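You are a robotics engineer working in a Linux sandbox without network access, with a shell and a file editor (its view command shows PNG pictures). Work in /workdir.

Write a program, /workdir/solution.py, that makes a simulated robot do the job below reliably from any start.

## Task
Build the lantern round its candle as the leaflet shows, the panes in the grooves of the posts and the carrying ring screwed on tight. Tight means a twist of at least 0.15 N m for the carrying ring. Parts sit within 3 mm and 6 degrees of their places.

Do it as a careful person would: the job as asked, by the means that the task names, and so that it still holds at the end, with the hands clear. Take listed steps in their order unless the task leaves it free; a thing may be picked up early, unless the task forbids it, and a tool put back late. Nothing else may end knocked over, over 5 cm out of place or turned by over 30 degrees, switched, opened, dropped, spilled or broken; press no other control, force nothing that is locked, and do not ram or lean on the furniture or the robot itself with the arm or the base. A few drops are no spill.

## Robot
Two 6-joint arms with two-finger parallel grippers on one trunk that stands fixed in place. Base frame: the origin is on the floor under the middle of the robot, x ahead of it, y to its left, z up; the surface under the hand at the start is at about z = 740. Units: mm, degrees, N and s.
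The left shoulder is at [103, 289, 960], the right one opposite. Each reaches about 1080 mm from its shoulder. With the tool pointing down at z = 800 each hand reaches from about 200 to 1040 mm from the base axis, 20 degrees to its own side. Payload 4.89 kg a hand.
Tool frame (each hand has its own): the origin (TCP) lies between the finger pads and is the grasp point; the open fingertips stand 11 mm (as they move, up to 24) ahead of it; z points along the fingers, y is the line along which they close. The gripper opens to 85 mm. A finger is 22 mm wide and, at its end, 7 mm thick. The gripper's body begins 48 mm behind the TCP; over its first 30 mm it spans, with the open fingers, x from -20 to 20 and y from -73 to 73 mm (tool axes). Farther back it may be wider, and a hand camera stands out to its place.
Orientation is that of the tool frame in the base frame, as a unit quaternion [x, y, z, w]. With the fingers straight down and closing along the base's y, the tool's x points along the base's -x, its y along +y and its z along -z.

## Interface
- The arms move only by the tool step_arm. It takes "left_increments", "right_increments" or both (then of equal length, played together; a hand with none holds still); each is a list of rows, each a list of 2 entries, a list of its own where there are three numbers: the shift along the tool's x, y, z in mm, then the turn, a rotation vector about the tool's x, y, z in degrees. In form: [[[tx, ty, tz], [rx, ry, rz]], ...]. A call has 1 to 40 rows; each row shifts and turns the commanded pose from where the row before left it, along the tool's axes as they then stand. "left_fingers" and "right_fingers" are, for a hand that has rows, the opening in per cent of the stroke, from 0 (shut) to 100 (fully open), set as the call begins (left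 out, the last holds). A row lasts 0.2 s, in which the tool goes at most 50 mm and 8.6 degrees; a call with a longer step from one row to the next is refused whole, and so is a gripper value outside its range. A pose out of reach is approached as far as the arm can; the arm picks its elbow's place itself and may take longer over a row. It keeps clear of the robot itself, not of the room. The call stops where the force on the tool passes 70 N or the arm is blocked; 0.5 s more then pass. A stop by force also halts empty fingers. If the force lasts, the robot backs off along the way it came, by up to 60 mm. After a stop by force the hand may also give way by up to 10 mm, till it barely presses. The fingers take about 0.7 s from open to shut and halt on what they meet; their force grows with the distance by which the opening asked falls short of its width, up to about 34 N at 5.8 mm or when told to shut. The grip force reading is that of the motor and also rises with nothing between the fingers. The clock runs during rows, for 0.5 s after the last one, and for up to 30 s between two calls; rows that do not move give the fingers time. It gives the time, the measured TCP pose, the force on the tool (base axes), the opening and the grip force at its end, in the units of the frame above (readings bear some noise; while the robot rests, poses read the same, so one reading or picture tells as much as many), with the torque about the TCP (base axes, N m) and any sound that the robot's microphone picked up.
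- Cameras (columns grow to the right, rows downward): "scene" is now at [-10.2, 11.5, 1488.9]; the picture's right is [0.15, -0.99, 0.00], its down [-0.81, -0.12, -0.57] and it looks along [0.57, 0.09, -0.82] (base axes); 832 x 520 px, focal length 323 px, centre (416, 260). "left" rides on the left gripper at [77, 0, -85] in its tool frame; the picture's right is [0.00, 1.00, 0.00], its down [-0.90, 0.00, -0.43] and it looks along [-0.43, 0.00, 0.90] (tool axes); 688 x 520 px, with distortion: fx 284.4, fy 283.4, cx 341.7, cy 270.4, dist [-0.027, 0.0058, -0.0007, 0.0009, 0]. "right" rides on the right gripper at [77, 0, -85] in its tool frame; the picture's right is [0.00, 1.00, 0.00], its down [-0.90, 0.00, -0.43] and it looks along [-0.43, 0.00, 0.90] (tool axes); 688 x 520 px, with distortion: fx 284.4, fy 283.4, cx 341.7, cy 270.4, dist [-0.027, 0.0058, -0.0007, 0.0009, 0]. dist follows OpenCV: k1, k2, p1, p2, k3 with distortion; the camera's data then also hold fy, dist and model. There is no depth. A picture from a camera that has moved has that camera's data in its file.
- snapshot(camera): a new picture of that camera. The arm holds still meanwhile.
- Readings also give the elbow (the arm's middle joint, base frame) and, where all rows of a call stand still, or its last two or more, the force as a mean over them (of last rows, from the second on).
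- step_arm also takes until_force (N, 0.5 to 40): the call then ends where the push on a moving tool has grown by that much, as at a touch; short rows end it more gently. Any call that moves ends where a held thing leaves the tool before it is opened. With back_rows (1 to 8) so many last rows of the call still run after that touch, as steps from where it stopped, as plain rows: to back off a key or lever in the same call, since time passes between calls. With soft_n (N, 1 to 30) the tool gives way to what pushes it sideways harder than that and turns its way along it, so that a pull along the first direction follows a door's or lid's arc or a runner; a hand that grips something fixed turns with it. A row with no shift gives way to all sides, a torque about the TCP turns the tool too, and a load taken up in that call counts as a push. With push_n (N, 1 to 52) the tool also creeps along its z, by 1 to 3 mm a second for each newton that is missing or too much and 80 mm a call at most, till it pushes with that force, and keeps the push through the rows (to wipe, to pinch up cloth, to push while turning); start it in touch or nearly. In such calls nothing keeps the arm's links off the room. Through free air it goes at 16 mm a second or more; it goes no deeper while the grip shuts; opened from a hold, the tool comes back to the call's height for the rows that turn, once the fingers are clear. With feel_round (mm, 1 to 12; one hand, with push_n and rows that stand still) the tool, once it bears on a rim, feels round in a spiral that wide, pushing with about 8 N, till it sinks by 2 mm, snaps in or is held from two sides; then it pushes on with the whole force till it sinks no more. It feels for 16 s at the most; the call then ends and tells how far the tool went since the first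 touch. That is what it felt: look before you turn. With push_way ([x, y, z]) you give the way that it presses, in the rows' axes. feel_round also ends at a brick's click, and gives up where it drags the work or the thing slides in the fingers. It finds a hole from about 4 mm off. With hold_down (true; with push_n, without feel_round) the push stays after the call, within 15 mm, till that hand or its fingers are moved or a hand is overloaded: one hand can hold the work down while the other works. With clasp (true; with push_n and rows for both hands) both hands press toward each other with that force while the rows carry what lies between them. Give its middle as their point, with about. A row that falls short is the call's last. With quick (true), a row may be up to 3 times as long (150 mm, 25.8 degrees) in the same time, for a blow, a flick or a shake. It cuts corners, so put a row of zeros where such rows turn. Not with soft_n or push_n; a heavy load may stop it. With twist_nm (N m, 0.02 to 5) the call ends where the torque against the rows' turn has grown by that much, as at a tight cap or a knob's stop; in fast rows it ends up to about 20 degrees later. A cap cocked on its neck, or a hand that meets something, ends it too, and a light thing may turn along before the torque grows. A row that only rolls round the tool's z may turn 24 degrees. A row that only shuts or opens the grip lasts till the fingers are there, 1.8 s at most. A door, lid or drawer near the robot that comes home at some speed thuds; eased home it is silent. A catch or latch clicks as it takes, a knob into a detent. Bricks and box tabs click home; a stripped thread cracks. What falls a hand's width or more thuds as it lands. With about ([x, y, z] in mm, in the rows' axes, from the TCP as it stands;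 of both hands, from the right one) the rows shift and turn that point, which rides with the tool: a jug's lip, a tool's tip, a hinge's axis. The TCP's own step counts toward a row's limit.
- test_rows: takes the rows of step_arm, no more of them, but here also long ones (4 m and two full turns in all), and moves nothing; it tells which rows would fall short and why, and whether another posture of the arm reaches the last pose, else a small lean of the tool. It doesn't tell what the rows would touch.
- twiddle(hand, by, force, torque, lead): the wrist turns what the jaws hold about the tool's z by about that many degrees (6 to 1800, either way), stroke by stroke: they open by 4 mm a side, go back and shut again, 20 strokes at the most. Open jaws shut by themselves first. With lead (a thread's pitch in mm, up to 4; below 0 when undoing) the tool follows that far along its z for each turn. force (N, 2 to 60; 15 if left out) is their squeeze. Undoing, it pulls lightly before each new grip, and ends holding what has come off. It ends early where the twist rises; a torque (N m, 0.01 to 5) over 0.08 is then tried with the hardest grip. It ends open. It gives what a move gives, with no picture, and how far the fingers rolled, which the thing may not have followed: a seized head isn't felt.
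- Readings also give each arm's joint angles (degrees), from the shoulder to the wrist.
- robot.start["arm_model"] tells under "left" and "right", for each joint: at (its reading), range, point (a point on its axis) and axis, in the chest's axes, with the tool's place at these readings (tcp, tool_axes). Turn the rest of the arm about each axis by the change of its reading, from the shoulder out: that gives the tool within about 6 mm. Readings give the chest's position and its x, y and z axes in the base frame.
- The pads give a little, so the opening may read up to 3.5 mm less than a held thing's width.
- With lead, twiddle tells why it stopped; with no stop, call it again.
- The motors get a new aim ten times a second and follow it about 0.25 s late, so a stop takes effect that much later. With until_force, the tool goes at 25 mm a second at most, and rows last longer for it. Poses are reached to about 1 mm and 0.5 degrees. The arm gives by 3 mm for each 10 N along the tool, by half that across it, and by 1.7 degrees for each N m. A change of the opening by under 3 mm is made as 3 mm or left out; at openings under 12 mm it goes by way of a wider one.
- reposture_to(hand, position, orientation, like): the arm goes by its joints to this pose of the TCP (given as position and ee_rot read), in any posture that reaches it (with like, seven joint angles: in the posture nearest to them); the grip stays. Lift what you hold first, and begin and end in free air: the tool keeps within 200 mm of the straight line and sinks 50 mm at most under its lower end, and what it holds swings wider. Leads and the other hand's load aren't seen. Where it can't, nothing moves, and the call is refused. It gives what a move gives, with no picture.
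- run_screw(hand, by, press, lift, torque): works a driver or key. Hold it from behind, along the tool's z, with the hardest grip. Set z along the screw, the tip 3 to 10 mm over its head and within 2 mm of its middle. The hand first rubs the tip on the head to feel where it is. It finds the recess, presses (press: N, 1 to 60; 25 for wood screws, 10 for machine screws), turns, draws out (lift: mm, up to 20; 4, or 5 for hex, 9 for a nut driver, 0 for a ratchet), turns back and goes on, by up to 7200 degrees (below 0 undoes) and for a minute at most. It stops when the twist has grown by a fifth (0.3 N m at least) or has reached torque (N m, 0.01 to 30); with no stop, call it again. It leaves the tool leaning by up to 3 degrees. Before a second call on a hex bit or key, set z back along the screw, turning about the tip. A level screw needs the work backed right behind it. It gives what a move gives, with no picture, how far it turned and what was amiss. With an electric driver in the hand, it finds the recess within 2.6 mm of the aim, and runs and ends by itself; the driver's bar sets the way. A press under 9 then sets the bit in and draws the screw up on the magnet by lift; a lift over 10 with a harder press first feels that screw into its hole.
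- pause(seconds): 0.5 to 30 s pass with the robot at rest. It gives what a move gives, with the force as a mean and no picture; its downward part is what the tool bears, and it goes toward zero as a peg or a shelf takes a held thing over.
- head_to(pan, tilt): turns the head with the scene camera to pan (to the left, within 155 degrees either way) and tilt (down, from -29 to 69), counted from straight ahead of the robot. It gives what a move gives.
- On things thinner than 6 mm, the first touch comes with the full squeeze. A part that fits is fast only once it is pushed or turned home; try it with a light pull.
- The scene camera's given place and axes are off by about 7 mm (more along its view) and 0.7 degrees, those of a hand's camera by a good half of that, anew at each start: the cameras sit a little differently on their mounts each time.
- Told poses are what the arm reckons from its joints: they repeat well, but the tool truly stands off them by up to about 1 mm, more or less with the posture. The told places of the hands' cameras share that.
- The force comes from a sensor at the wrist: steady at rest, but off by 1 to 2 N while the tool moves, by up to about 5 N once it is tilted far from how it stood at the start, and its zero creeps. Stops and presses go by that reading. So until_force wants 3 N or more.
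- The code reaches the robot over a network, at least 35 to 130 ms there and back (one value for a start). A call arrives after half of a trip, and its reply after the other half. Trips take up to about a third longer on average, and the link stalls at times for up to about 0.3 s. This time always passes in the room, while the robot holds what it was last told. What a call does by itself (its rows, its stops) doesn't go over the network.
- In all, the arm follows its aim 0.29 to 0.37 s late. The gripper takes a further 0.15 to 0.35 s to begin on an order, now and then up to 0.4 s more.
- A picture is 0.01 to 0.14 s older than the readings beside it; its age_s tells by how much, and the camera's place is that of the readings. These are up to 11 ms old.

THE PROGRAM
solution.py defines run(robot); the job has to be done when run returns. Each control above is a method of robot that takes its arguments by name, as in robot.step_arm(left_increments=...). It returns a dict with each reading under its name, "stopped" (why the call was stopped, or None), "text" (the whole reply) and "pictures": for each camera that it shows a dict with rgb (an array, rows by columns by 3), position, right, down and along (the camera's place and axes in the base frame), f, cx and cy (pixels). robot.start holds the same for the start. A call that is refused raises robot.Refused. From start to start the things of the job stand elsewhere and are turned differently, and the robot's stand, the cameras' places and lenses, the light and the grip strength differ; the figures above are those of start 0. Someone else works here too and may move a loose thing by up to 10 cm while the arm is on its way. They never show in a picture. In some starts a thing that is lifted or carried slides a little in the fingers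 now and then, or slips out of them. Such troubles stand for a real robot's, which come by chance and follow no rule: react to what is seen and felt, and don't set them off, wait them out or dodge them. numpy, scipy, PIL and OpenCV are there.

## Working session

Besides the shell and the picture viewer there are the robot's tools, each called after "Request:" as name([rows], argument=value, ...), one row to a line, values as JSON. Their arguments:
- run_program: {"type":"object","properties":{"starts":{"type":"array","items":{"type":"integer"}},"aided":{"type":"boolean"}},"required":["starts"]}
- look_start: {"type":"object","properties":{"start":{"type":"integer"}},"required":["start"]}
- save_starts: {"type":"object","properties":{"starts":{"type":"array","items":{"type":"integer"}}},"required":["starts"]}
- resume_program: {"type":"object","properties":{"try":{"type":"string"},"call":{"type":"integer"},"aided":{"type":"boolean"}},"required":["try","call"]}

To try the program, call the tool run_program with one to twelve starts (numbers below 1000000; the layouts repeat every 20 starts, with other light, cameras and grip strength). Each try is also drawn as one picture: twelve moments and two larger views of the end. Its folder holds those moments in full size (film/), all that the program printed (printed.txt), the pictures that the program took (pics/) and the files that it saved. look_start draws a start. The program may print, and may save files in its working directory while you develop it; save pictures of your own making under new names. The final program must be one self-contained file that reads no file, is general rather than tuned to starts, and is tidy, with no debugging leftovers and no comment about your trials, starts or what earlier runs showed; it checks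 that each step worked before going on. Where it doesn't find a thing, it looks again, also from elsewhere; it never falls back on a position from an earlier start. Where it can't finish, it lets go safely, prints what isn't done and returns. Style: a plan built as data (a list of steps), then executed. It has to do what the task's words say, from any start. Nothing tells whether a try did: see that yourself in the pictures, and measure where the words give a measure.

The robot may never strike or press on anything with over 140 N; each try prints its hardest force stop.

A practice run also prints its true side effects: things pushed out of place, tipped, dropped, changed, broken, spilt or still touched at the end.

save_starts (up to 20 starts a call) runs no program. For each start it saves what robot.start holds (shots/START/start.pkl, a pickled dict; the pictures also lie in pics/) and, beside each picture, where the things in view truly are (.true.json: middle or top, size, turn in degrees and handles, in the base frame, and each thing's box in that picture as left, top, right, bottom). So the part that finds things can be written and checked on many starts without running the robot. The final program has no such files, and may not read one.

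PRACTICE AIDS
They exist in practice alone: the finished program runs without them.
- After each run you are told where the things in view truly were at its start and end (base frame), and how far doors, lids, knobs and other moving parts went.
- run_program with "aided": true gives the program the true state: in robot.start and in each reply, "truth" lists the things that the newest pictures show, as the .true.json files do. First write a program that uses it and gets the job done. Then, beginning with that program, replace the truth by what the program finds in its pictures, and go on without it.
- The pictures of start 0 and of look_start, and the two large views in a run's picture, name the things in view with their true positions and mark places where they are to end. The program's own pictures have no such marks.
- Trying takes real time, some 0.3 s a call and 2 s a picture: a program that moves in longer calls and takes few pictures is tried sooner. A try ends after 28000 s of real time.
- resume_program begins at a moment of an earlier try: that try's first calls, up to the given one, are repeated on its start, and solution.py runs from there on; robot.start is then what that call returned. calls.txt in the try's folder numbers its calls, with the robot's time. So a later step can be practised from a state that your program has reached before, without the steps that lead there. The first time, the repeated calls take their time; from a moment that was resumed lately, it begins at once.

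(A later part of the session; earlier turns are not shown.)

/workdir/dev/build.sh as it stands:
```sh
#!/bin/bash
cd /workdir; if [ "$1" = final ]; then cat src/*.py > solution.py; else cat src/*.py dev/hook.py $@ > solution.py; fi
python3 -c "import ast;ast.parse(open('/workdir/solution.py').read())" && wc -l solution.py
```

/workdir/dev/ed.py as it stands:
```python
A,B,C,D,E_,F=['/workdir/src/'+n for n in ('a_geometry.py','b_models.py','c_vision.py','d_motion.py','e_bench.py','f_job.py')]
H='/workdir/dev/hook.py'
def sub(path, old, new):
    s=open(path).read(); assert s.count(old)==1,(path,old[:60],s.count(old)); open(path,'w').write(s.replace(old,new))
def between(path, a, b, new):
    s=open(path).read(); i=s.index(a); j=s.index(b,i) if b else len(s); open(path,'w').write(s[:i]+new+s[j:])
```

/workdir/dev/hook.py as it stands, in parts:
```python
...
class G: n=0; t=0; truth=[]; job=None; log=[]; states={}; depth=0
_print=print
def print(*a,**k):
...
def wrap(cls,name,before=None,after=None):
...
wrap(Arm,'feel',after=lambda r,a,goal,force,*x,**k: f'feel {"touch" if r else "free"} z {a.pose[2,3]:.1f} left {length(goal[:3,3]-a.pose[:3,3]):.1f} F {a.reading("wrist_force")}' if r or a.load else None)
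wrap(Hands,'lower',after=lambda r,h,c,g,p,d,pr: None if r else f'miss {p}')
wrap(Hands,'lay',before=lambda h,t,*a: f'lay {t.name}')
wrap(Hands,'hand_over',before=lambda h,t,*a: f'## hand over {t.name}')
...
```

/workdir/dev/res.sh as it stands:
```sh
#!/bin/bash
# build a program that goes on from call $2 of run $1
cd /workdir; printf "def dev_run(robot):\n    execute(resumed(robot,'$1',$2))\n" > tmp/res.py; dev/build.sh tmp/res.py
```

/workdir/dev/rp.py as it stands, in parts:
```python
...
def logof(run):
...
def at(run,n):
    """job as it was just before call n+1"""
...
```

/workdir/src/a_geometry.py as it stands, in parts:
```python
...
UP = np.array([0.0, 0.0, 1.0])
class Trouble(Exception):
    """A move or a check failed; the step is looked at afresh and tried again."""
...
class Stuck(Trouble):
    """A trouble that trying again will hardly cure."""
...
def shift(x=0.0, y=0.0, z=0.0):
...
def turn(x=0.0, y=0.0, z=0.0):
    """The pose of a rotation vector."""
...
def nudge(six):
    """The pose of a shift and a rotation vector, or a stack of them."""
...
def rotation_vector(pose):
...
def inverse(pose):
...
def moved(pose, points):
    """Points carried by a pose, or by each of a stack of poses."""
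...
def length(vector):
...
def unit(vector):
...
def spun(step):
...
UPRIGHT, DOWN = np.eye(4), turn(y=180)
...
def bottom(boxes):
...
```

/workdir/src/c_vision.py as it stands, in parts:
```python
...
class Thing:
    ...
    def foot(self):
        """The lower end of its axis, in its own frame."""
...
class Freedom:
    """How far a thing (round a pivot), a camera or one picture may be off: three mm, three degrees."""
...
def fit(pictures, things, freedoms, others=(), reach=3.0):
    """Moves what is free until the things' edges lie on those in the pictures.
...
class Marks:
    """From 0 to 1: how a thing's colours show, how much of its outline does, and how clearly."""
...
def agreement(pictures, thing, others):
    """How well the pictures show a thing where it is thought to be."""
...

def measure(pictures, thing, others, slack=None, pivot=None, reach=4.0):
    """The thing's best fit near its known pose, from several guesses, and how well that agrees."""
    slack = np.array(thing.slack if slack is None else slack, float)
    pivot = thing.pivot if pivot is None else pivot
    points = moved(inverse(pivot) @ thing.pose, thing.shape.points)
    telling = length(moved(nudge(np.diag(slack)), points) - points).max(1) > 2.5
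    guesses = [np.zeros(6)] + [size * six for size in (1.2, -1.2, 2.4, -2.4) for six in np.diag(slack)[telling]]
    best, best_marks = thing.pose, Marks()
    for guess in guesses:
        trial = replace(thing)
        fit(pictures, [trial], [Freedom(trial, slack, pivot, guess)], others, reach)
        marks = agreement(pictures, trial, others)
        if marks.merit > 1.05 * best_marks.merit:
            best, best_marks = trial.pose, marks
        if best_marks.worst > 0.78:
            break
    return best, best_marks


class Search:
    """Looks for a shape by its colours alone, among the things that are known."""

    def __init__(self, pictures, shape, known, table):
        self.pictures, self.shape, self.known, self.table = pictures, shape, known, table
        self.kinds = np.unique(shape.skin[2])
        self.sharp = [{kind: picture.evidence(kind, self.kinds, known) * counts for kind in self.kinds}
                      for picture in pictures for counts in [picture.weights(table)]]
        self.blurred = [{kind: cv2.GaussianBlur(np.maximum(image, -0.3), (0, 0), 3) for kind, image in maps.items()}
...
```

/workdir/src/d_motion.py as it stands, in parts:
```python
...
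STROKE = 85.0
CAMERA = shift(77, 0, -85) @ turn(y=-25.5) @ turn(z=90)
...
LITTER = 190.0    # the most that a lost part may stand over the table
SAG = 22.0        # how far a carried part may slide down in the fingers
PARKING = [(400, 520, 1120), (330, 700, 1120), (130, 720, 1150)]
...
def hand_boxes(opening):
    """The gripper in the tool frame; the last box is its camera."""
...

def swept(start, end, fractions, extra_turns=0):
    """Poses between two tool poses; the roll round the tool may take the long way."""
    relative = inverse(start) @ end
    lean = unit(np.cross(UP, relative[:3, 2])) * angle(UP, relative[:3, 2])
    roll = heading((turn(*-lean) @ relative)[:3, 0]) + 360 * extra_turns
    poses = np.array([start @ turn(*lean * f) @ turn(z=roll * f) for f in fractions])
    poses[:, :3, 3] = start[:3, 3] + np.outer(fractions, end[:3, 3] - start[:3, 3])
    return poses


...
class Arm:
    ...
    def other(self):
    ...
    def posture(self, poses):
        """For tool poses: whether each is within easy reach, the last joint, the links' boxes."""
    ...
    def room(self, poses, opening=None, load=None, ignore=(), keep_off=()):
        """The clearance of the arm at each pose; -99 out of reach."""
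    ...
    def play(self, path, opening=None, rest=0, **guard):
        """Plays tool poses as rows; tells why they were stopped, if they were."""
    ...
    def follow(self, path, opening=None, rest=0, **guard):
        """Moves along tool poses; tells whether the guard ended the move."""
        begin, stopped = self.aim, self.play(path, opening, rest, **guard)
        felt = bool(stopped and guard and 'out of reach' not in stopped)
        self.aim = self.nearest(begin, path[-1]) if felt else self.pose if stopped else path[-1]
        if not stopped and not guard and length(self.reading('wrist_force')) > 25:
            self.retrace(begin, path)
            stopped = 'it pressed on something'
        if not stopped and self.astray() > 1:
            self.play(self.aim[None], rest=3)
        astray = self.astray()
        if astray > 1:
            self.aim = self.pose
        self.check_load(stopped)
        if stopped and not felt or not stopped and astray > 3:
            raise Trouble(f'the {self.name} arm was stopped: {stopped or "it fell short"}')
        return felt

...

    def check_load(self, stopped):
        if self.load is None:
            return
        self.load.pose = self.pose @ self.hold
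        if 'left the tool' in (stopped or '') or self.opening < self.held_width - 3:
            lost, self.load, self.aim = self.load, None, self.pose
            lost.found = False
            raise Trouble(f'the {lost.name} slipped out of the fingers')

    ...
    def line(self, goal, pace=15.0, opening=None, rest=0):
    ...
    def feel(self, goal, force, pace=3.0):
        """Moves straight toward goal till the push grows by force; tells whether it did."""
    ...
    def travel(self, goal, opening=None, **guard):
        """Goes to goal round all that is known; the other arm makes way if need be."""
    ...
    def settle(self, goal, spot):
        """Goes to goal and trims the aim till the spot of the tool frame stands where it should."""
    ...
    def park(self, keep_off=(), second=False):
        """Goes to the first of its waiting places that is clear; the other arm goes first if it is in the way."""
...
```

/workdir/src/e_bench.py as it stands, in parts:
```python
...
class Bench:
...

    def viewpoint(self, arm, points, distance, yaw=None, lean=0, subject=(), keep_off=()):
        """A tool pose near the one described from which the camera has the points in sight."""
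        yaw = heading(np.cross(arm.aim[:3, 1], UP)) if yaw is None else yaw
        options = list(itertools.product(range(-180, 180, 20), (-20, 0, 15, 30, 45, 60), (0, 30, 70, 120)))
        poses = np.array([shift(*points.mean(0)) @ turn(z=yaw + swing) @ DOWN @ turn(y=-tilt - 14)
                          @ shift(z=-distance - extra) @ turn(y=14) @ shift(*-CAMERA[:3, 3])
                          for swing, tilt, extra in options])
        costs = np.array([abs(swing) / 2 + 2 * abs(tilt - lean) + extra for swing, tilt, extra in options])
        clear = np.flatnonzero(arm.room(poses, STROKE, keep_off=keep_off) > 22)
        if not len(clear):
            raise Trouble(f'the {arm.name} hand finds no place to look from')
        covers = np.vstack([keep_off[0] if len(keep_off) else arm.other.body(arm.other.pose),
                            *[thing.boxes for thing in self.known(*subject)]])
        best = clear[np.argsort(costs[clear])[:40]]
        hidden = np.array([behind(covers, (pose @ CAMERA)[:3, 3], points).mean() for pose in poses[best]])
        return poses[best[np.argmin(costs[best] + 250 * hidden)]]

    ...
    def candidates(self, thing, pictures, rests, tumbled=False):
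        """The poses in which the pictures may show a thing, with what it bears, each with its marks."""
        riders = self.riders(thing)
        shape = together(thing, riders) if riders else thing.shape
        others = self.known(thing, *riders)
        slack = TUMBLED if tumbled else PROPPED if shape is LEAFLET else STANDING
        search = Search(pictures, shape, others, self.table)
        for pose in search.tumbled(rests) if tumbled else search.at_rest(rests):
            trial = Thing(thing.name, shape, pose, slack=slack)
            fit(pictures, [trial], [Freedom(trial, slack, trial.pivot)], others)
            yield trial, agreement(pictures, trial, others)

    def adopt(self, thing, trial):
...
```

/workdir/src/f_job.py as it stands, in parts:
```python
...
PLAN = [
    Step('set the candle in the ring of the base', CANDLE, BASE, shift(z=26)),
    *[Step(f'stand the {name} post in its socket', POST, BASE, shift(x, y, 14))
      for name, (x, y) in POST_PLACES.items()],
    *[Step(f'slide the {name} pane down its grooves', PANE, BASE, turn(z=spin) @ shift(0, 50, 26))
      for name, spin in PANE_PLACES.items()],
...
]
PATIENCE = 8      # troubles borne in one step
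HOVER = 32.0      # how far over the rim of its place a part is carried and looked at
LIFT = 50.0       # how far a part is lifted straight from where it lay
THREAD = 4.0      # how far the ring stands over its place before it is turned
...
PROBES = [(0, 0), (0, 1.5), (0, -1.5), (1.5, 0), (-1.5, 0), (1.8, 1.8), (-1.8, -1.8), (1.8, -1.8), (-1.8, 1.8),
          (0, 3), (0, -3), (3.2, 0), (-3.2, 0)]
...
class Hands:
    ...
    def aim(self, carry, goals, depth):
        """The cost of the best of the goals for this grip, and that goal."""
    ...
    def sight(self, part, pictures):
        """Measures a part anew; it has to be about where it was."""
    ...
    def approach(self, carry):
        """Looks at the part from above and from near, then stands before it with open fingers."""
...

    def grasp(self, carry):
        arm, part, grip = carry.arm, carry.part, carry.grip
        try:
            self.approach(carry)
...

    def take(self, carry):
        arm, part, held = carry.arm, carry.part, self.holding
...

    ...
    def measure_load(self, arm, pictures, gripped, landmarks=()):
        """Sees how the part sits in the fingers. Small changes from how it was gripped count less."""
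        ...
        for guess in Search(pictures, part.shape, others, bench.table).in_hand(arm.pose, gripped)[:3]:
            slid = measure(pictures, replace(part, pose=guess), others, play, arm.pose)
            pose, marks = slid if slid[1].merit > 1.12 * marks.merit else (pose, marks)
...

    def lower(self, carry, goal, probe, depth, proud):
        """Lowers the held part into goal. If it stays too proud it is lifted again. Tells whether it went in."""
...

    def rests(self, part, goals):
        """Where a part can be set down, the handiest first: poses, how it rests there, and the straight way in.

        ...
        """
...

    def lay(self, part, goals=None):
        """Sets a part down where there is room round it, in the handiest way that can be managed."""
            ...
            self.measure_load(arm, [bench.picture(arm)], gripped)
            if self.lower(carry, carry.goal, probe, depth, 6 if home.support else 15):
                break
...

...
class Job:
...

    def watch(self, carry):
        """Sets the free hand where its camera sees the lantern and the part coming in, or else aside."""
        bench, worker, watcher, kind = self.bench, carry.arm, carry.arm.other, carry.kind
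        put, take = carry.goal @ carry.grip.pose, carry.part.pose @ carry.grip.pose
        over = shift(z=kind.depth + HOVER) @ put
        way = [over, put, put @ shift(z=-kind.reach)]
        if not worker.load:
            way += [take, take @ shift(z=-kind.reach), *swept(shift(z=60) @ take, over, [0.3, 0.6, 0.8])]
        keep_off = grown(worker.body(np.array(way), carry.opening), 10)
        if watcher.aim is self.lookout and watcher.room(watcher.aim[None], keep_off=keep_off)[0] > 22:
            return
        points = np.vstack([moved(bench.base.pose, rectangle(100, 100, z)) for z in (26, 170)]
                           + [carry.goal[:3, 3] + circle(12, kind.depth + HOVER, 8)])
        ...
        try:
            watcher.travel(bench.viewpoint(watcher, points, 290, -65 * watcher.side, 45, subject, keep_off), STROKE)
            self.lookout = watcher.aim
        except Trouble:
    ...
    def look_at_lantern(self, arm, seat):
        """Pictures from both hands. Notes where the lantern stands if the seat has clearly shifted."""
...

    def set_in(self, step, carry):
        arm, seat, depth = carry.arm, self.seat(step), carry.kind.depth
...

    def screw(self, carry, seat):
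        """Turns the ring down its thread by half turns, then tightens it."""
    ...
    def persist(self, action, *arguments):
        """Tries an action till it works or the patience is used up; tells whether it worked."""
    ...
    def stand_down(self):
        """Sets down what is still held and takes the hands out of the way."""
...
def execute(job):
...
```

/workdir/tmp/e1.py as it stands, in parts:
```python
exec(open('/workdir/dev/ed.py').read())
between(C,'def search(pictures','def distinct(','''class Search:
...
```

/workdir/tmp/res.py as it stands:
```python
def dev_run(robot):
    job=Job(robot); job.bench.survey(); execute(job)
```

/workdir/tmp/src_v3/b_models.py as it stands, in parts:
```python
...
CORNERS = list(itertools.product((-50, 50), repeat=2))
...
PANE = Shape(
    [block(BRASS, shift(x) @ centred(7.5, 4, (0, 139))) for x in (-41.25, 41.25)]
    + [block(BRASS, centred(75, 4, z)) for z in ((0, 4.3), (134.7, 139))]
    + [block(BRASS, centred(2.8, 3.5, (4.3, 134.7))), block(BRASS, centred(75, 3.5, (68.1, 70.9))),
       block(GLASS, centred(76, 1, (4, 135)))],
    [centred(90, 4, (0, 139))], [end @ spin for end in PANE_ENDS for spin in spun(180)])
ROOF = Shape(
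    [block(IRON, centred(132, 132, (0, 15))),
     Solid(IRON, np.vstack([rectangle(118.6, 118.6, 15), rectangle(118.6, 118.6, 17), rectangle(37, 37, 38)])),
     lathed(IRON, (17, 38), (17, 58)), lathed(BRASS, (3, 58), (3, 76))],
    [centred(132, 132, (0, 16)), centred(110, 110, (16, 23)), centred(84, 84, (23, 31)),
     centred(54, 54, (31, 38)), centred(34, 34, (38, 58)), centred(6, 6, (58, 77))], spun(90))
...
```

```bash
cd /workdir; cat > tmp/e2.py <<'E'
exec(open('/workdir/dev/ed.py').read())
between(C,'def measure(pictures','class Search','''def polish(pictures, thing, others, slack, pivot, guess=np.zeros(6), reach=3.0):
    """The pose that a thing's edges settle in from a guess, and how well that agrees."""
    trial = replace(thing)
    fit(pictures, [trial], [Freedom(trial, slack, pivot, guess)], others, reach)
    return trial.pose, agreement(pictures, trial, others)


def measure(pictures, thing, others, slack=None, pivot=None, reach=4.0):
    """The thing's best fit near its known pose, from several guesses, and how well that agrees."""
    slack = np.array(thing.slack if slack is None else slack, float)
    pivot = thing.pivot if pivot is None else pivot
    points = moved(inverse(pivot) @ thing.pose, thing.shape.points)
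    telling = length(moved(nudge(np.diag(slack)), points) - points).max(1) > 2.5
    guesses = [np.zeros(6)] + [size * six for size in (1.2, -1.2, 2.4, -2.4) for six in np.diag(slack)[telling]]
    best, best_marks = thing.pose, Marks()
    for guess in guesses:
        pose, marks = polish(pictures, thing, others, slack, pivot, guess, reach)
        if marks.merit > 1.05 * best_marks.merit:
            best, best_marks = pose, marks
        if best_marks.worst > 0.78:
            break
    return best, best_marks


''')
sub(E_,'''            fit(pictures, [trial], [Freedom(trial, slack, trial.pivot)], others)
            yield trial, agreement(pictures, trial, others)
''','''            trial.pose, marks = polish(pictures, trial, others, slack, trial.pivot)
            yield trial, marks
''')
sub(F,"slid = measure(pictures, replace(part, pose=guess), others, play, arm.pose)","slid = polish(pictures, replace(part, pose=guess), others, np.multiply(play, (1, 1, 1, 1, 2, 1)), arm.pose)")
# view that is not edge-on
sub(E_,'''    def viewpoint(self, arm, points, distance, yaw=None, lean=0, subject=(), keep_off=()):
        """A tool pose near the one described from which the camera has the points in sight."""''','''    def viewpoint(self, arm, points, distance, yaw=None, lean=0, subject=(), keep_off=(), worker=None):
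        """A tool pose near the one described from which the camera has the points in sight.

        What the other hand holds at the pose worker is not to be seen edge on.
        """''')
sub(E_,'''        clear = np.flatnonzero(arm.room(poses, STROKE, keep_off=keep_off) > 22)
''','''        costs += 0 if worker is None else 500 * edge_on(poses, worker)
        clear = np.flatnonzero(arm.room(poses, STROKE, keep_off=keep_off) > 22)
''')
sub(D,'''def swept(start''','''def edge_on(watcher, worker):
    """From 0 up: how much too flatly one hand's camera sees the plane between the other's fingers."""
    return np.maximum(0, 0.6 - np.abs(unit((watcher @ CAMERA - worker)[..., :3, 3]) @ worker[:3, 1]))


def swept(start''')
sub(F,'''        if watcher.aim is self.lookout and watcher.room(watcher.aim[None], keep_off=keep_off)[0] > 22:
            return
''','''        if (watcher.aim is self.lookout and watcher.room(watcher.aim[None], keep_off=keep_off)[0] > 22
                and edge_on(watcher.aim, over) < 0.15):
            return
''')
sub(F,'''            watcher.travel(bench.viewpoint(watcher, points, 290, -65 * watcher.side, 45, subject, keep_off), STROKE)
''','''            view = bench.viewpoint(watcher, points, 290, -65 * watcher.side, 45, subject, keep_off, over)
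            watcher.travel(view, STROKE)
''')
sub(F,'''        put, take = carry.goal @ carry.grip.pose, carry.part.pose @ carry.grip.pose
        over = shift(z=kind.depth + HOVER) @ put
        way = [over, put, put @ shift(z=-kind.reach)]
''','''        put, take = carry.goal @ carry.grip.pose, carry.part.pose @ carry.grip.pose
        over = self.hover(carry) @ carry.grip.pose
        way = [over, shift(z=kind.depth + HOVER) @ put, put, put @ shift(z=-kind.reach)]
''')
sub(F,'''    def watch(self, carry):
''','''    def hover(self, carry):
        """Where a part is looked at before it goes in: over its place, and off it where it would hide the lantern."""
        across = (carry.goal @ carry.grip.pose)[:3, 1]
        aside = 0.6 * across * (across @ (carry.goal - self.bench.base.pose)[:3, 3])
        return shift(*aside + UP * (carry.kind.depth + HOVER)) @ carry.goal

    def watch(self, carry):
''')
between(F,'    def set_in(self','    def screw(self','''    def straighten(self, arm):
        """Pinches the top of each post both ways, which frees one that is wedged aslant in its socket."""
        arm.other.park()
        for spin, corner in itertools.product((0, 90), CORNERS):
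            tools = self.bench.base.pose @ shift(*corner, 194) @ turn(z=spin) @ spun(180) @ DOWN
            tool = tools[np.abs(arm.posture(tools)[1]).argmin()]
            arm.travel(tool @ shift(z=-30), 44)
            if not arm.feel(tool, 5):
                arm.grip(0)
                arm.grip(44)
            arm.line(tool @ shift(z=-30))

    def set_in(self, step, carry):
        arm, seat, depth = carry.arm, self.seat(step), carry.kind.depth
        place, gripped = inverse(seat.pose) @ carry.goal, arm.hold
        for tries, probe in enumerate(PROBES[:3] + PROBES):
            if tries == 3 and step.shape in (PANE, ROOF):
                self.straighten(arm.other)
                self.watch(carry)
            arm.travel(self.hover(carry) @ inverse(arm.hold))
            self.hands.measure_load(arm, self.look_at_lantern(arm, seat), gripped, [seat])
            carry.goal = seat.pose @ place
            if self.hands.lower(carry, probe, depth, np.clip(0.6 * depth, 2.4, 4)):
                return
        self.hands.lay(carry.part)
        raise Stuck(f'the {carry.part.name} does not go in')

''')
between(F,'    def lower(self','    def rests(self','''    def lower(self, carry, probe, depth, proud):
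        """Lowers the held part into its goal. If it stays too proud it is lifted again. Tells whether it went in."""
        arm, kind = carry.arm, carry.kind
        home = carry.goal @ inverse(arm.hold)
        across = unit(home[:3, 1] * (1, 1, 0))
        home = shift(*probe[0] * np.cross(UP, across) + probe[1] * across) @ home
        arm.line(shift(z=depth + HOVER) @ home, 12.0)
        if not arm.feel(shift(z=depth + 8) @ home, 4, 4.0):
            arm.settle(shift(z=depth + 4) @ home, moved(arm.hold, carry.part.foot[None])[0])
            if not arm.feel(shift(z=-4 - min(depth, kind.mouth)) @ arm.aim, 3, 1.2):
                arm.feel(shift(z=home[2, 3] - 5 - arm.aim[2, 3]) @ arm.aim, kind.push, np.clip(depth / 6, 1, 5))
        if arm.pose[2, 3] - home[2, 3] < proud:
            return True
        arm.line(shift(z=max(10, home[2, 3] + depth + HOVER - arm.aim[2, 3])) @ arm.aim, 8.0)
        return False

''')
sub(F,"if self.lower(carry, carry.goal, probe, depth,","if self.lower(carry, probe, depth,")
between(F,'    def grasp(self','    def take(self','''    def sound(self, carry):
        """Feels for the table beside a flat part, then stands so that the shut fingers will just clear it."""
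        arm, part, level = carry.arm, carry.part, self.bench.level
        if arm.feel(shift(z=-12) @ arm.aim, 3, 1.2):
            error = bottom(arm.pose @ hand_boxes(arm.opening)) - level
            part.pose = shift(z=np.clip(error, -4, 4)) @ part.pose
            arm.line(shift(z=level + error + 1.5 - bottom(arm.aim @ hand_boxes(carry.grip.width))) @ arm.aim)

    def grasp(self, carry):
        arm, part, grip = carry.arm, carry.part, carry.grip
        try:
            self.approach(carry)
            before, tool = arm.aim, part.pose @ grip.pose
            blocked = arm.feel(before @ shift(z=carry.kind.reach), 6) and length((arm.pose - tool)[:3, 3]) > 4
            if not blocked and bottom(tool @ hand_boxes(grip.width)) < self.bench.level + 6:
                self.sound(carry)
            seen = inverse(arm.pose) @ part.pose @ grip.pose
            if not blocked:
                arm.grip(0)
            if blocked or abs(arm.opening - grip.width + 0.5) > 2.5:
                arm.grip(carry.opening)
                arm.line(before)
                raise Trouble(f'the fingers do not shut on the {part.name}')
        except Trouble:
            self.misses.append((arm, part.pose @ grip.pose))
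            raise
        arm.hold = shift(seen[0, 3], 0, seen[2, 3]) @ turn(y=rotation_vector(seen)[1]) @ inverse(grip.pose)
        arm.load, arm.held_width, self.misses = part, arm.opening, []

''')
sub(F,"PATIENCE = 8 ","PATIENCE = 12")
sub(F,"HOVER = 32.0 ","HOVER = 40.0 ")
sub(F,"LIFT = 50.0 ","LIFT = 75.0 ")
sub(D,"SAG = 22.0 ","SAG = 34.0 ")
sub(D,'''        begin, stopped = self.aim, self.play(path, opening, rest, **guard)
''','''        self.check_load()
        begin, stopped = self.aim, self.play(path, opening, rest, **guard)
''')
sub(D,"def check_load(self, stopped):","def check_load(self, stopped=None):")
sub(H,"after=lambda r,h,c,g,p,d,pr:","after=lambda r,h,c,p,d,pr:")
sub(H,"wrap(Hands,'lay',","wrap(Hands,'sound',before=lambda h,c: setattr(G,'z',c.part.pose[2,3]),after=lambda r,h,c: f'sounded {c.part.pose[2,3]-G.z:.1f} tips {bottom(c.arm.pose@hand_boxes(c.grip.width))-h.bench.level-c.part.pose[2,3]+G.z:.1f}')\nwrap(Job,'straighten',before=lambda j,a: '## straighten')\nwrap(Hands,'lay',")
E
python3 tmp/e2.py; dev/build.sh
cat > tmp/t3.py <<'E'
exec(open('/workdir/dev/rp.py').read())
# where would the watcher stand for each pane?
for run in ('028_start27','028_start24','028_start20','028_start23','028_start28','028_start31','028_start32'):
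    log,st=logof(run)
    for l in open(f'/workdir/runs/{run}/dev.txt'):
        if '] held 4' in l or '] held 3.' in l:
            n=int(l[1:4]); j=at(run,n+1); c=j.hands.carry; w=c.arm.other
            c.arm.park=lambda *a,**k: None
            def tv(view,o): w.aim=view
            w.travel=tv; t0=time.time(); j.watch(c); eye=(w.aim@CAMERA)[:3,3]; over=j.hover(c)@c.grip.pose
            _print(run,n,c.arm.name,(over-j.bench.base.pose)[:3,3].round(),'eye',(eye-j.bench.base.pose[:3,3]).round(),'slant %.2f'%abs(unit(eye-over[:3,3])@over[:3,1]),'%.1f'%(time.time()-t0))
E
python3 tmp/t3.py
```

```text
2070 solution.py
028_start27 48 right [ -0.   0. 129.] eye [143. 204. 235.] slant 0.59 0.4
028_start27 182 left [ -0. -80. 348.] eye [-105. -250.  307.] slant 0.84 0.4
028_start27 201 left [ 80.  -0. 348.] eye [-151. -176.  307.] slant 0.79 0.3
028_start27 221 left [-80.   0. 348.] eye [ 118. -204.  307.] slant 0.69 0.3
028_start27 275 left [  0.  80. 348.] eye [-105. -200.  307.] slant 0.93 0.3
028_start24 43 right [  0.   0. 129.] eye [160. 228. 166.] slant 0.81 0.3
028_start24 149 left [  0. -80. 348.] eye [-105. -250.  307.] slant 0.83 0.3
028_start24 169 left [ 80.   0. 348.] eye [-151. -176.  307.] slant 0.79 0.3
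028_start24 188 left [-80.   0. 348.] eye [ 118. -204.  307.] slant 0.69 0.3
028_start20 41 left [ -0.  -0. 129.] eye [-118. -253.  166.] slant 0.98 0.3
028_start20 146 left [ -0. -80. 348.] eye [-105. -250.  307.] slant 0.83 0.3
028_start20 166 left [ 80.  -0. 348.] eye [-151. -176.  307.] slant 0.79 0.3
028_start20 188 left [-80.  -0. 348.] eye [ 118. -204.  307.] slant 0.69 0.3
028_start20 209 left [  0.  80. 348.] eye [-105. -200.  307.] slant 0.93 0.3
028_start23 42 right [ -0.  -0. 129.] eye [143. 204. 235.] slant 0.59 0.3
028_start23 176 left [ -0. -80. 348.] eye [-105. -250.  307.] slant 0.83 0.3
028_start23 198 left [ 80.  -0. 348.] eye [-151. -176.  307.] slant 0.79 0.2
028_start23 218 left [-80.   0. 348.] eye [ 118. -204.  307.] slant 0.69 0.2
028_start23 240 left [ -0.  80. 348.] eye [-105. -200.  307.] slant 0.93 0.2
028_start28 42 right [  0.   0. 129.] eye [-24. 278. 166.] slant 0.98 0.3
028_start28 159 left [  0. -80. 348.] eye [-105. -250.  307.] slant 0.83 0.3
028_start28 178 left [ 80.   0. 348.] eye [-151. -176.  307.] slant 0.79 0.3
028_start28 201 left [-80.   0. 348.] eye [ 118. -204.  307.] slant 0.69 0.3
028_start28 221 left [  0.  80. 348.] eye [-105. -200.  307.] slant 0.93 0.2
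028_start31 146 left [ -0. -80. 348.] eye [-105. -250.  307.] slant 0.84 0.4
028_start31 166 left [ 80.  -1. 348.] eye [-151. -176.  307.] slant 0.79 0.2
028_start31 186 left [-80.  -0. 348.] eye [ 118. -204.  307.] slant 0.69 0.2
028_start31 205 left [  0.  80. 348.] eye [-105. -200.  307.] slant 0.93 0.2
028_start32 41 left [  0.  -0. 129.] eye [  64. -240.  235.] slant 0.65 0.3
028_start32 154 left [ -0. -80. 348.] eye [-105. -250.  307.] slant 0.84 0.3
028_start32 173 left [ 80.  -0. 348.] eye [-151. -176.  307.] slant 0.79 0.2
028_start32 194 left [-80.   0. 348.] eye [ 118. -204.  307.] slant 0.69 0.3
028_start32 213 left [  0.  80. 348.] eye [-105. -200.  307.] slant 0.93 0.2
```

```bash
cd /workdir; dev/res.sh 028_start27 287
```

```text
2072 solution.py
```

Request:
resume_program(try="028_start27", call=287, aided=true)

```text
start 27: the program ran to its end; ended at 627 s after 0 calls; force stops 0; side effects: none; picture: runs/029_start27/film.png
truly, at the start (base frame, mm): battery candle middle [522.0, -438.0, 784.0], turned 114.0 degrees; corner post middle [458.0, 315.0, 838.0], turned -100.0 degrees; corner post middle [449.0, 267.0, 838.0], turned -100.0 degrees; corner post middle [441.0, 220.0, 838.0], turned -100.0 degrees; corner post middle [432.0, 173.0, 838.0], turned -100.0 degrees; framed pane middle [707.0, 330.0, 818.0], turned -17.0 degrees; framed pane middle [696.0, 294.0, 818.0], turned -17.0 degrees; framed pane middle [681.0, 246.0, 818.0], turned -17.0 degrees; framed pane middle [670.0, 210.0, 818.0], turned -17.0 degrees; lantern roof middle [567.0, -234.0, 778.0], turned -160.0 degrees; vent hood middle [422.0, 59.0, 745.0], turned -59.0 degrees; carrying ring middle [424.0, -84.0, 748.0], turned -138.0 degrees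; pane holder middle [688.0, 270.0, 752.0], turned -107.0 degrees; post holder middle [445.0, 244.0, 754.0], turned -100.0 degrees; lantern base middle [590.0, 0.0, 757.0], turned -90.0 degrees; leaflet middle [872.0, -336.0, 873.0], turned -98.0 degrees
truly, at the end (base frame, mm): battery candle middle [590.0, 0.0, 811.0], turned 73.0 degrees; corner post middle [540.0, 50.0, 836.0], turned -91.0 degrees; corner post middle [640.0, 50.0, 836.0], turned 180.0 degrees; corner post middle [540.0, -56.0, 837.0], turned 180.0 degrees; corner post middle [640.0, -56.0, 837.0], turned 180.0 degrees; framed pane middle [590.0, 50.0, 836.0], turned 0.0 degrees; framed pane middle [540.0, -1.0, 836.0], turned -90.0 degrees; framed pane middle [640.0, -1.0, 836.0], turned -90.0 degrees; framed pane middle [590.0, -56.0, 836.0], turned 0.0 degrees; lantern roof middle [567.0, -234.0, 778.0], turned -160.0 degrees; vent hood middle [422.0, 59.0, 745.0], turned -59.0 degrees; carrying ring middle [424.0, -84.0, 748.0], turned -138.0 degrees; lantern base middle [590.0, 0.0, 757.0], turned -90.0 degrees; post holder middle [445.0, 244.0, 754.0], turned -100.0 degrees; pane holder middle [688.0, 270.0, 752.0], turned -107.0 degrees; leaflet middle [872.0, -336.0, 873.0], turned -98.0 degrees
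Traceback (most recent call last):
  File "solution.py", line 2059, in run
    try: (globals().get('dev_run') or _run)(Rec(robot))
         ~~~~~~~~~~~~~~~~~~~~~~~~~~~~~~~~~~^^^^^^^^^^^^
  File "solution.py", line 2072, in dev_run
    execute(resumed(robot,'028_start27',287))
    ~~~~~~~^^^^^^^^^^^^^^^^^^^^^^^^^^^^^^^^^^
  File "solution.py", line 1945, in execute
    if not job.persist(job.do, step):
           ~~~~~~~~~~~^^^^^^^^^^^^^^
  File "solution.py", line 1920, in persist
    action(*arguments)
    ~~~~~~^^^^^^^^^^^^
  File "solution.py", line 1991, in g
    try: r=f(*a,**k)
           ~^^^^^^^^
  File "solution.py", line 1879, in do
    part = hands.carry.part if hands.holding else min(
                                                  ~~~^
ValueError: min() iterable argument is empty
[287     0] end; placed 9 real 0 cpu 2
```

```bash
cd /workdir; cat > tmp/e3.py <<'E'
exec(open('/workdir/dev/ed.py').read())
between(F,'def run(robot)',None,'''def run(robot):
    job = Job(robot)
    if job.persist(job.bench.survey):
        for step in PLAN:
            if not job.persist(job.do, step):
                break
    job.stand_down()
    undone = [step.title for step in PLAN if step not in job.placed]
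    print('Not done: ' + '; '.join(undone) if undone else 'The lantern is built.')
''')
open(H,'a').write('''def execute(job):
    for step in PLAN:
        if step not in job.placed and not job.persist(job.do,step): break
    job.stand_down()
''')
E
python3 tmp/e3.py; dev/res.sh 028_start27 287
```

```text
2072 solution.py
```

Request:
resume_program(try="028_start27", call=287, aided=true)

```text
start 27: the program ran to its end; ended at 1167 s after 233 calls; force stops 0; side effects: none; picture: runs/030_start27/film.png
truly, at the start (base frame, mm): battery candle middle [522.0, -438.0, 784.0], turned 114.0 degrees; corner post middle [458.0, 315.0, 838.0], turned -100.0 degrees; corner post middle [449.0, 267.0, 838.0], turned -100.0 degrees; corner post middle [441.0, 220.0, 838.0], turned -100.0 degrees; corner post middle [432.0, 173.0, 838.0], turned -100.0 degrees; framed pane middle [707.0, 330.0, 818.0], turned -17.0 degrees; framed pane middle [696.0, 294.0, 818.0], turned -17.0 degrees; framed pane middle [681.0, 246.0, 818.0], turned -17.0 degrees; framed pane middle [670.0, 210.0, 818.0], turned -17.0 degrees; lantern roof middle [567.0, -234.0, 778.0], turned -160.0 degrees; vent hood middle [422.0, 59.0, 745.0], turned -59.0 degrees; carrying ring middle [424.0, -84.0, 748.0], turned -138.0 degrees; pane holder middle [688.0, 270.0, 752.0], turned -107.0 degrees; post holder middle [445.0, 244.0, 754.0], turned -100.0 degrees; lantern base middle [590.0, 0.0, 757.0], turned -90.0 degrees; leaflet middle [872.0, -336.0, 873.0], turned -98.0 degrees
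truly, at the end (base frame, mm): battery candle middle [590.0, 0.0, 811.0], turned 73.0 degrees; corner post middle [540.0, 50.0, 836.0], turned -91.0 degrees; corner post middle [640.0, 50.0, 836.0], turned 179.0 degrees; corner post middle [540.0, -50.0, 836.0], turned 179.0 degrees; corner post middle [640.0, -50.0, 836.0], turned 179.0 degrees; framed pane middle [591.0, 50.0, 836.0], turned -1.0 degrees; framed pane middle [540.0, 1.0, 836.0], turned -91.0 degrees; framed pane middle [640.0, -1.0, 836.0], turned -91.0 degrees; framed pane middle [590.0, -50.0, 836.0], turned -1.0 degrees; lantern roof middle [590.0, 0.0, 945.0], turned 179.0 degrees; vent hood middle [590.0, 1.0, 970.0], turned -50.0 degrees; carrying ring middle [590.0, 0.0, 1001.0], turned -50.0 degrees
[324   718] ## straighten
[520  1167] end; placed 12 real 681 cpu 76
```

```bash
cd /workdir; cut -c1-150 runs/030_start27/dev.txt | grep -v "cand\|twist" | head -70; python3 dev/trace.py 030_start27 post 324 400 | cut -c1-140; dev/build.sh
```

```text
[287     0] == set the roof on the posts
[289   635] take right roof cost 0 tool tilt 0
[291   639] sight 1.00/0.61/0.46 [ 566.6 -233.7  778.9] tilt 0.0 true [567.0, -234.0, 778.0] tilt 0 d=[-0.4  0.3  0.9]
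[293   648] sight 1.00/0.61/0.46 [ 566.6 -233.5  778.9] tilt 0.0 true [567.0, -234.0, 778.0] tilt 0 d=[-0.4  0.5  0.9]
[297   662] held 34.1 F 34.3 [ 0.1  0.  -0.1  0.  -0.2  0. ]
[301   672] in hand seen [ 0.3  0.  -0.5 -0.2 -0.2 -0.1] used [ 0.  -0.  -0.5] ag 0.98/0.68/0.51 true [590.0, 0.0, 996.0] tilt 0 d=[-0.1 -0.1  1.3]
[303   680] feel free z 990.4 left 1.1 F [ 0.7  0.  -1.9]
[305   683] feel touch z 983.3 left 6.5 F [ 0.5  0.2 -1.7]
[306   686] miss (0, 0)
[309   687] in hand seen [ 0.5  0.1 -0.6 -0.2 -0.3 -0.1] used [ 0.   0.  -0.6] ag 0.98/0.69/0.51 true [591.0, -1.0, 996.0] tilt 0 d=[-0.5  0.7  0.9]
[311   695] feel free z 990.3 left 0.7 F [ 0.6  0.5 -2.4]
[313   698] feel touch z 983.2 left 6.5 F [ 0.1  0.2 -1.2]
[314   700] miss (0, 1.5)
[317   702] in hand seen [ 0.1  0.1 -0.7 -0.2 -0.3 -0.1] used [ 0.  -0.  -0.7] ag 0.98/0.69/0.52 true [590.0, 0.0, 996.0] tilt 0 d=[-0.2  0.5  1. ]
[319   711] feel free z 990.2 left 0.8 F [ 0.1  0.4 -1.7]
[323   716] feel touch z 983.5 left 6.2 F [-0.2  0.  -2. ]
[324   718] miss (0, -1.5)
[324   718] ## straighten
[369   815] in hand seen [ 0.3 -0.  -0.8 -0.2 -0.2 -0.1] used [ 0.  -0.  -0.8] ag 0.98/0.68/0.51 true [590.0, -1.0, 996.0] tilt 0 d=[-0.4 -0.2  0.8]
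[371   825] feel free z 989.7 left 1.3 F [ 0.2  0.4 -2.9]
[375   831] feel free z 976.0 left 0.8 F [ 0.4  0.1 -2.5]
[376   833] feel touch z 971.2 left 5.8 F [-0.5 -0.1 -2.6]
[380   836] check True 0.98/0.64/0.48 free 0.98/0.64/0.48 true [590.0, 0.0, 945.0] tilt 0 d=[-0.5  0.1  0.4]
[380   836] == put the vent hood over the stud
[382   851] take left vent hood cost 204 tool tilt 0
[384   855] sight 1.00/0.96/0.73 [422.1  58.5 746.4] tilt 0.0 true [422.0, 59.0, 745.0] tilt 0 d=[ 0.1 -0.5  1.4]
[386   864] sight 1.00/0.92/0.75 [422.   58.6 746.4] tilt 0.0 true [422.0, 59.0, 745.0] tilt 0 d=[-0.  -0.4  1.4]
[390   873] feel touch z 756.6 left 6.2 F [0.3 1.6 1.2]
[391   874] sounded 0.0 tips 1.5
[392   876] held 51.1 F 33.5 [-0.1  0.  -0.4  0.  -0.   0. ]
[396   885] in hand seen [ 0.4  1.2  0.6  0.1 -0.1 -0. ] used [0.1 0.4 0.6] ag 0.98/0.99/0.83 true [590.0, 0.0, 1028.0] tilt 0 d=[-0.8 -0.6  0.5]
[398   894] feel free z 1012.8 left 1.1 F [0.3 0.7 0.2]
[401   900] feel free z 995.6 left 1.4 F [ 0.1  0.7 -0.1]
[402   901] feel touch z 987.1 left 4.5 F [-0.2  0.6  1.5]
[406   905] check True 0.98/0.91/0.74 free 0.96/0.91/0.75 true [590.0, 1.0, 970.0] tilt 0 d=[-0.5 -0.8  0.9]
[406   905] == screw the carrying ring on tight
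[406   905] lay carrying ring
[407   914] take right carrying ring cost 336 tool tilt 46
[409   918] sight 0.99/0.61/0.45 [423.9 -84.3 749.1] tilt 102.6 true [424.0, -84.0, 748.0] tilt 102 d=[-0.1 -0.3  1.1]
[411   927] sight 0.98/0.70/0.51 [423.8 -84.7 749.1] tilt 102.6 true [424.0, -84.0, 748.0] tilt 102 d=[-0.2 -0.7  1.1]
[414   937] feel touch z 761.5 left 8.0 F [-0.2 -0.3  0.1]
[415   938] sounded -3.6 tips 0.9
[416   940] held 37.2 F 33.8 [-0.3  0.   1.   0.   0.1  0. ]
[419   951] in hand seen [ 3.   0.1 -2.8 -0.1  0.2 -0.1] used [ 3.3  0.  -2.3] ag 0.97/0.84/0.65 true [467.0, -207.0, 813.0] tilt 1 d=[-0.6  0.7  3.9]
[421   956] feel free z 787.1 left 0.6 F [ 1.   3.  -0.5]
[423   959] feel free z 776.8 left 0.6 F [ 0.9  2.7 -1.2]
[424   960] feel touch z 775.3 left 8.8 F [ 0.5  3.2 -0.4]
[427   964] sight 0.97/0.87/0.66 [ 465.2 -205.5  765.1] tilt 0.0 true [466.0, -206.0, 765.0] tilt 0 d=[-0.8  0.5  0.1]
[429   972] take right carrying ring cost 0 tool tilt 0
[431   976] sight 0.96/0.82/0.59 [ 466.2 -206.6  765.1] tilt 0.0 true [466.0, -206.0, 765.0] tilt 0 d=[ 0.2 -0.6  0.1]
[433   983] sight 0.95/0.83/0.59 [ 466.2 -206.6  765.1] tilt 0.0 true [466.0, -206.0, 765.0] tilt 0 d=[ 0.2 -0.6  0.1]
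[437   990] held 6.8 F 33.8 [-0.3  0.   0.7  0.   0.3  0. ]
[441   998] in hand seen [-0.7  0.8 -0.4 -0.4  2.9 -0. ] used [-0.2  0.2 -0.4] ag 0.86/0.97/0.56 true [589.0, 0.0, 1051.0] tilt 0 d=[ 0.1 -0.1 -0.1]
[443  1006] feel free z 1032.8 left 1.3 F [ 0.1 -0.3 -0.6]
[446  1010] feel touch z 1024.0 left 4.6 F [0.2 0.  0.6]
[447  1012] miss (0, 0)
[450  1013] in hand seen [-0.7  0.7 -0.4 -0.5  3.4  0. ] used [-0.2  0.2 -0.4] ag 0.87/0.93/0.58 true [590.0, 0.0, 1048.0] tilt 0 d=[ 0.4  0.  -0.2]
[452  1020] feel free z 1030.8 left 1.2 F [ 0.7  0.4 -0.8]
[455  1024] feel touch z 1024.1 left 3.0 F [0.3 0.1 0.2]
[456  1027] miss (0, 1.5)
[459  1028] in hand seen [-0.7  0.8 -0.4 -0.4  3.   0. ] used [-0.2  0.2 -0.4] ag 0.89/0.96/0.62 true [590.0, 0.0, 1048.0] tilt 0 d=[ 0.  -0.2 -0.1]
[461  1035] feel free z 1030.6 left 1.3 F [ 0.1  0.3 -0.9]
[464  1039] feel touch z 1023.7 left 2.7 F [0.4 0.  0.2]
[465  1041] miss (0, -1.5)
[468  1043] in hand seen [-0.6  0.6 -0.4 -0.6  3.5 -0. ] used [-0.1  0.1 -0.3] ag 0.88/0.93/0.60 true [590.0, -1.0, 1048.0] tilt 0 d=[0.8 0.5 0.5]
[470  1050] feel free z 1031.7 left 1.7 F [ 0.6 -0.1 -0.5]
[472  1054] feel free z 1020.0 left 1.1 F [-0.2  0.3 -0.9]
[473  1055] feel touch z 1019.9 left 5.2 F [-0.1  0.6 -0.3]
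[502  1133] STOP stopped in row 10 (right hand): the torque grew by the amount asked; the commanded pose is now the measured on
[518  1156] check True 0.88/0.74/0.44 free 0.86/0.85/0.52 true [590.0, 0.0, 1001.0] tilt 0 d=[-0.5  0.2 -0.4]
324 step post(540,-56,837)4 post(540,50,836)0 post(640,-56,837)4 post(640,50,836)0
328 step post(540,-50,837)0 post(540,50,836)0 post(640,-50,836)0 post(640,50,836)0
329 step post(540,-50,836)0 post(540,50,836)0 post(640,-50,836)0 post(640,50,836)0
333 step post(540,-50,836)0 post(540,50,837)0 post(640,-50,836)0 post(640,50,836)0
334 step post(540,-50,836)0 post(540,50,836)0 post(640,-50,836)0 post(640,50,836)0
338 step post(540,-50,836)0 post(540,50,836)0 post(640,-50,837)0 post(640,50,836)0
339 step post(540,-50,836)0 post(540,50,836)0 post(640,-50,836)0 post(640,50,836)0
343 step post(540,-50,836)0 post(540,50,836)0 post(640,-50,836)0 post(640,50,837)0
344 step post(540,-50,836)0 post(540,50,836)0 post(640,-50,836)0 post(640,50,836)0
348 step post(540,-50,837)0 post(540,50,836)0 post(640,-50,836)0 post(640,50,836)0
349 step post(540,-50,836)0 post(540,50,836)0 post(640,-50,836)0 post(640,50,836)0
353 step post(540,-50,836)0 post(540,50,837)0 post(640,-50,836)0 post(640,50,836)0
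354 step post(540,-50,836)0 post(540,50,836)0 post(640,-50,836)0 post(640,50,836)0
358 step post(540,-50,836)0 post(540,50,836)0 post(639,-50,837)0 post(640,50,836)0
359 step post(540,-50,836)0 post(540,50,836)0 post(640,-50,836)0 post(640,50,836)0
363 step post(540,-50,836)0 post(540,50,836)0 post(640,-50,836)0 post(640,50,837)0
364 step post(540,-50,836)0 post(540,50,836)0 post(640,-50,836)0 post(640,50,836)0
2070 solution.py
```

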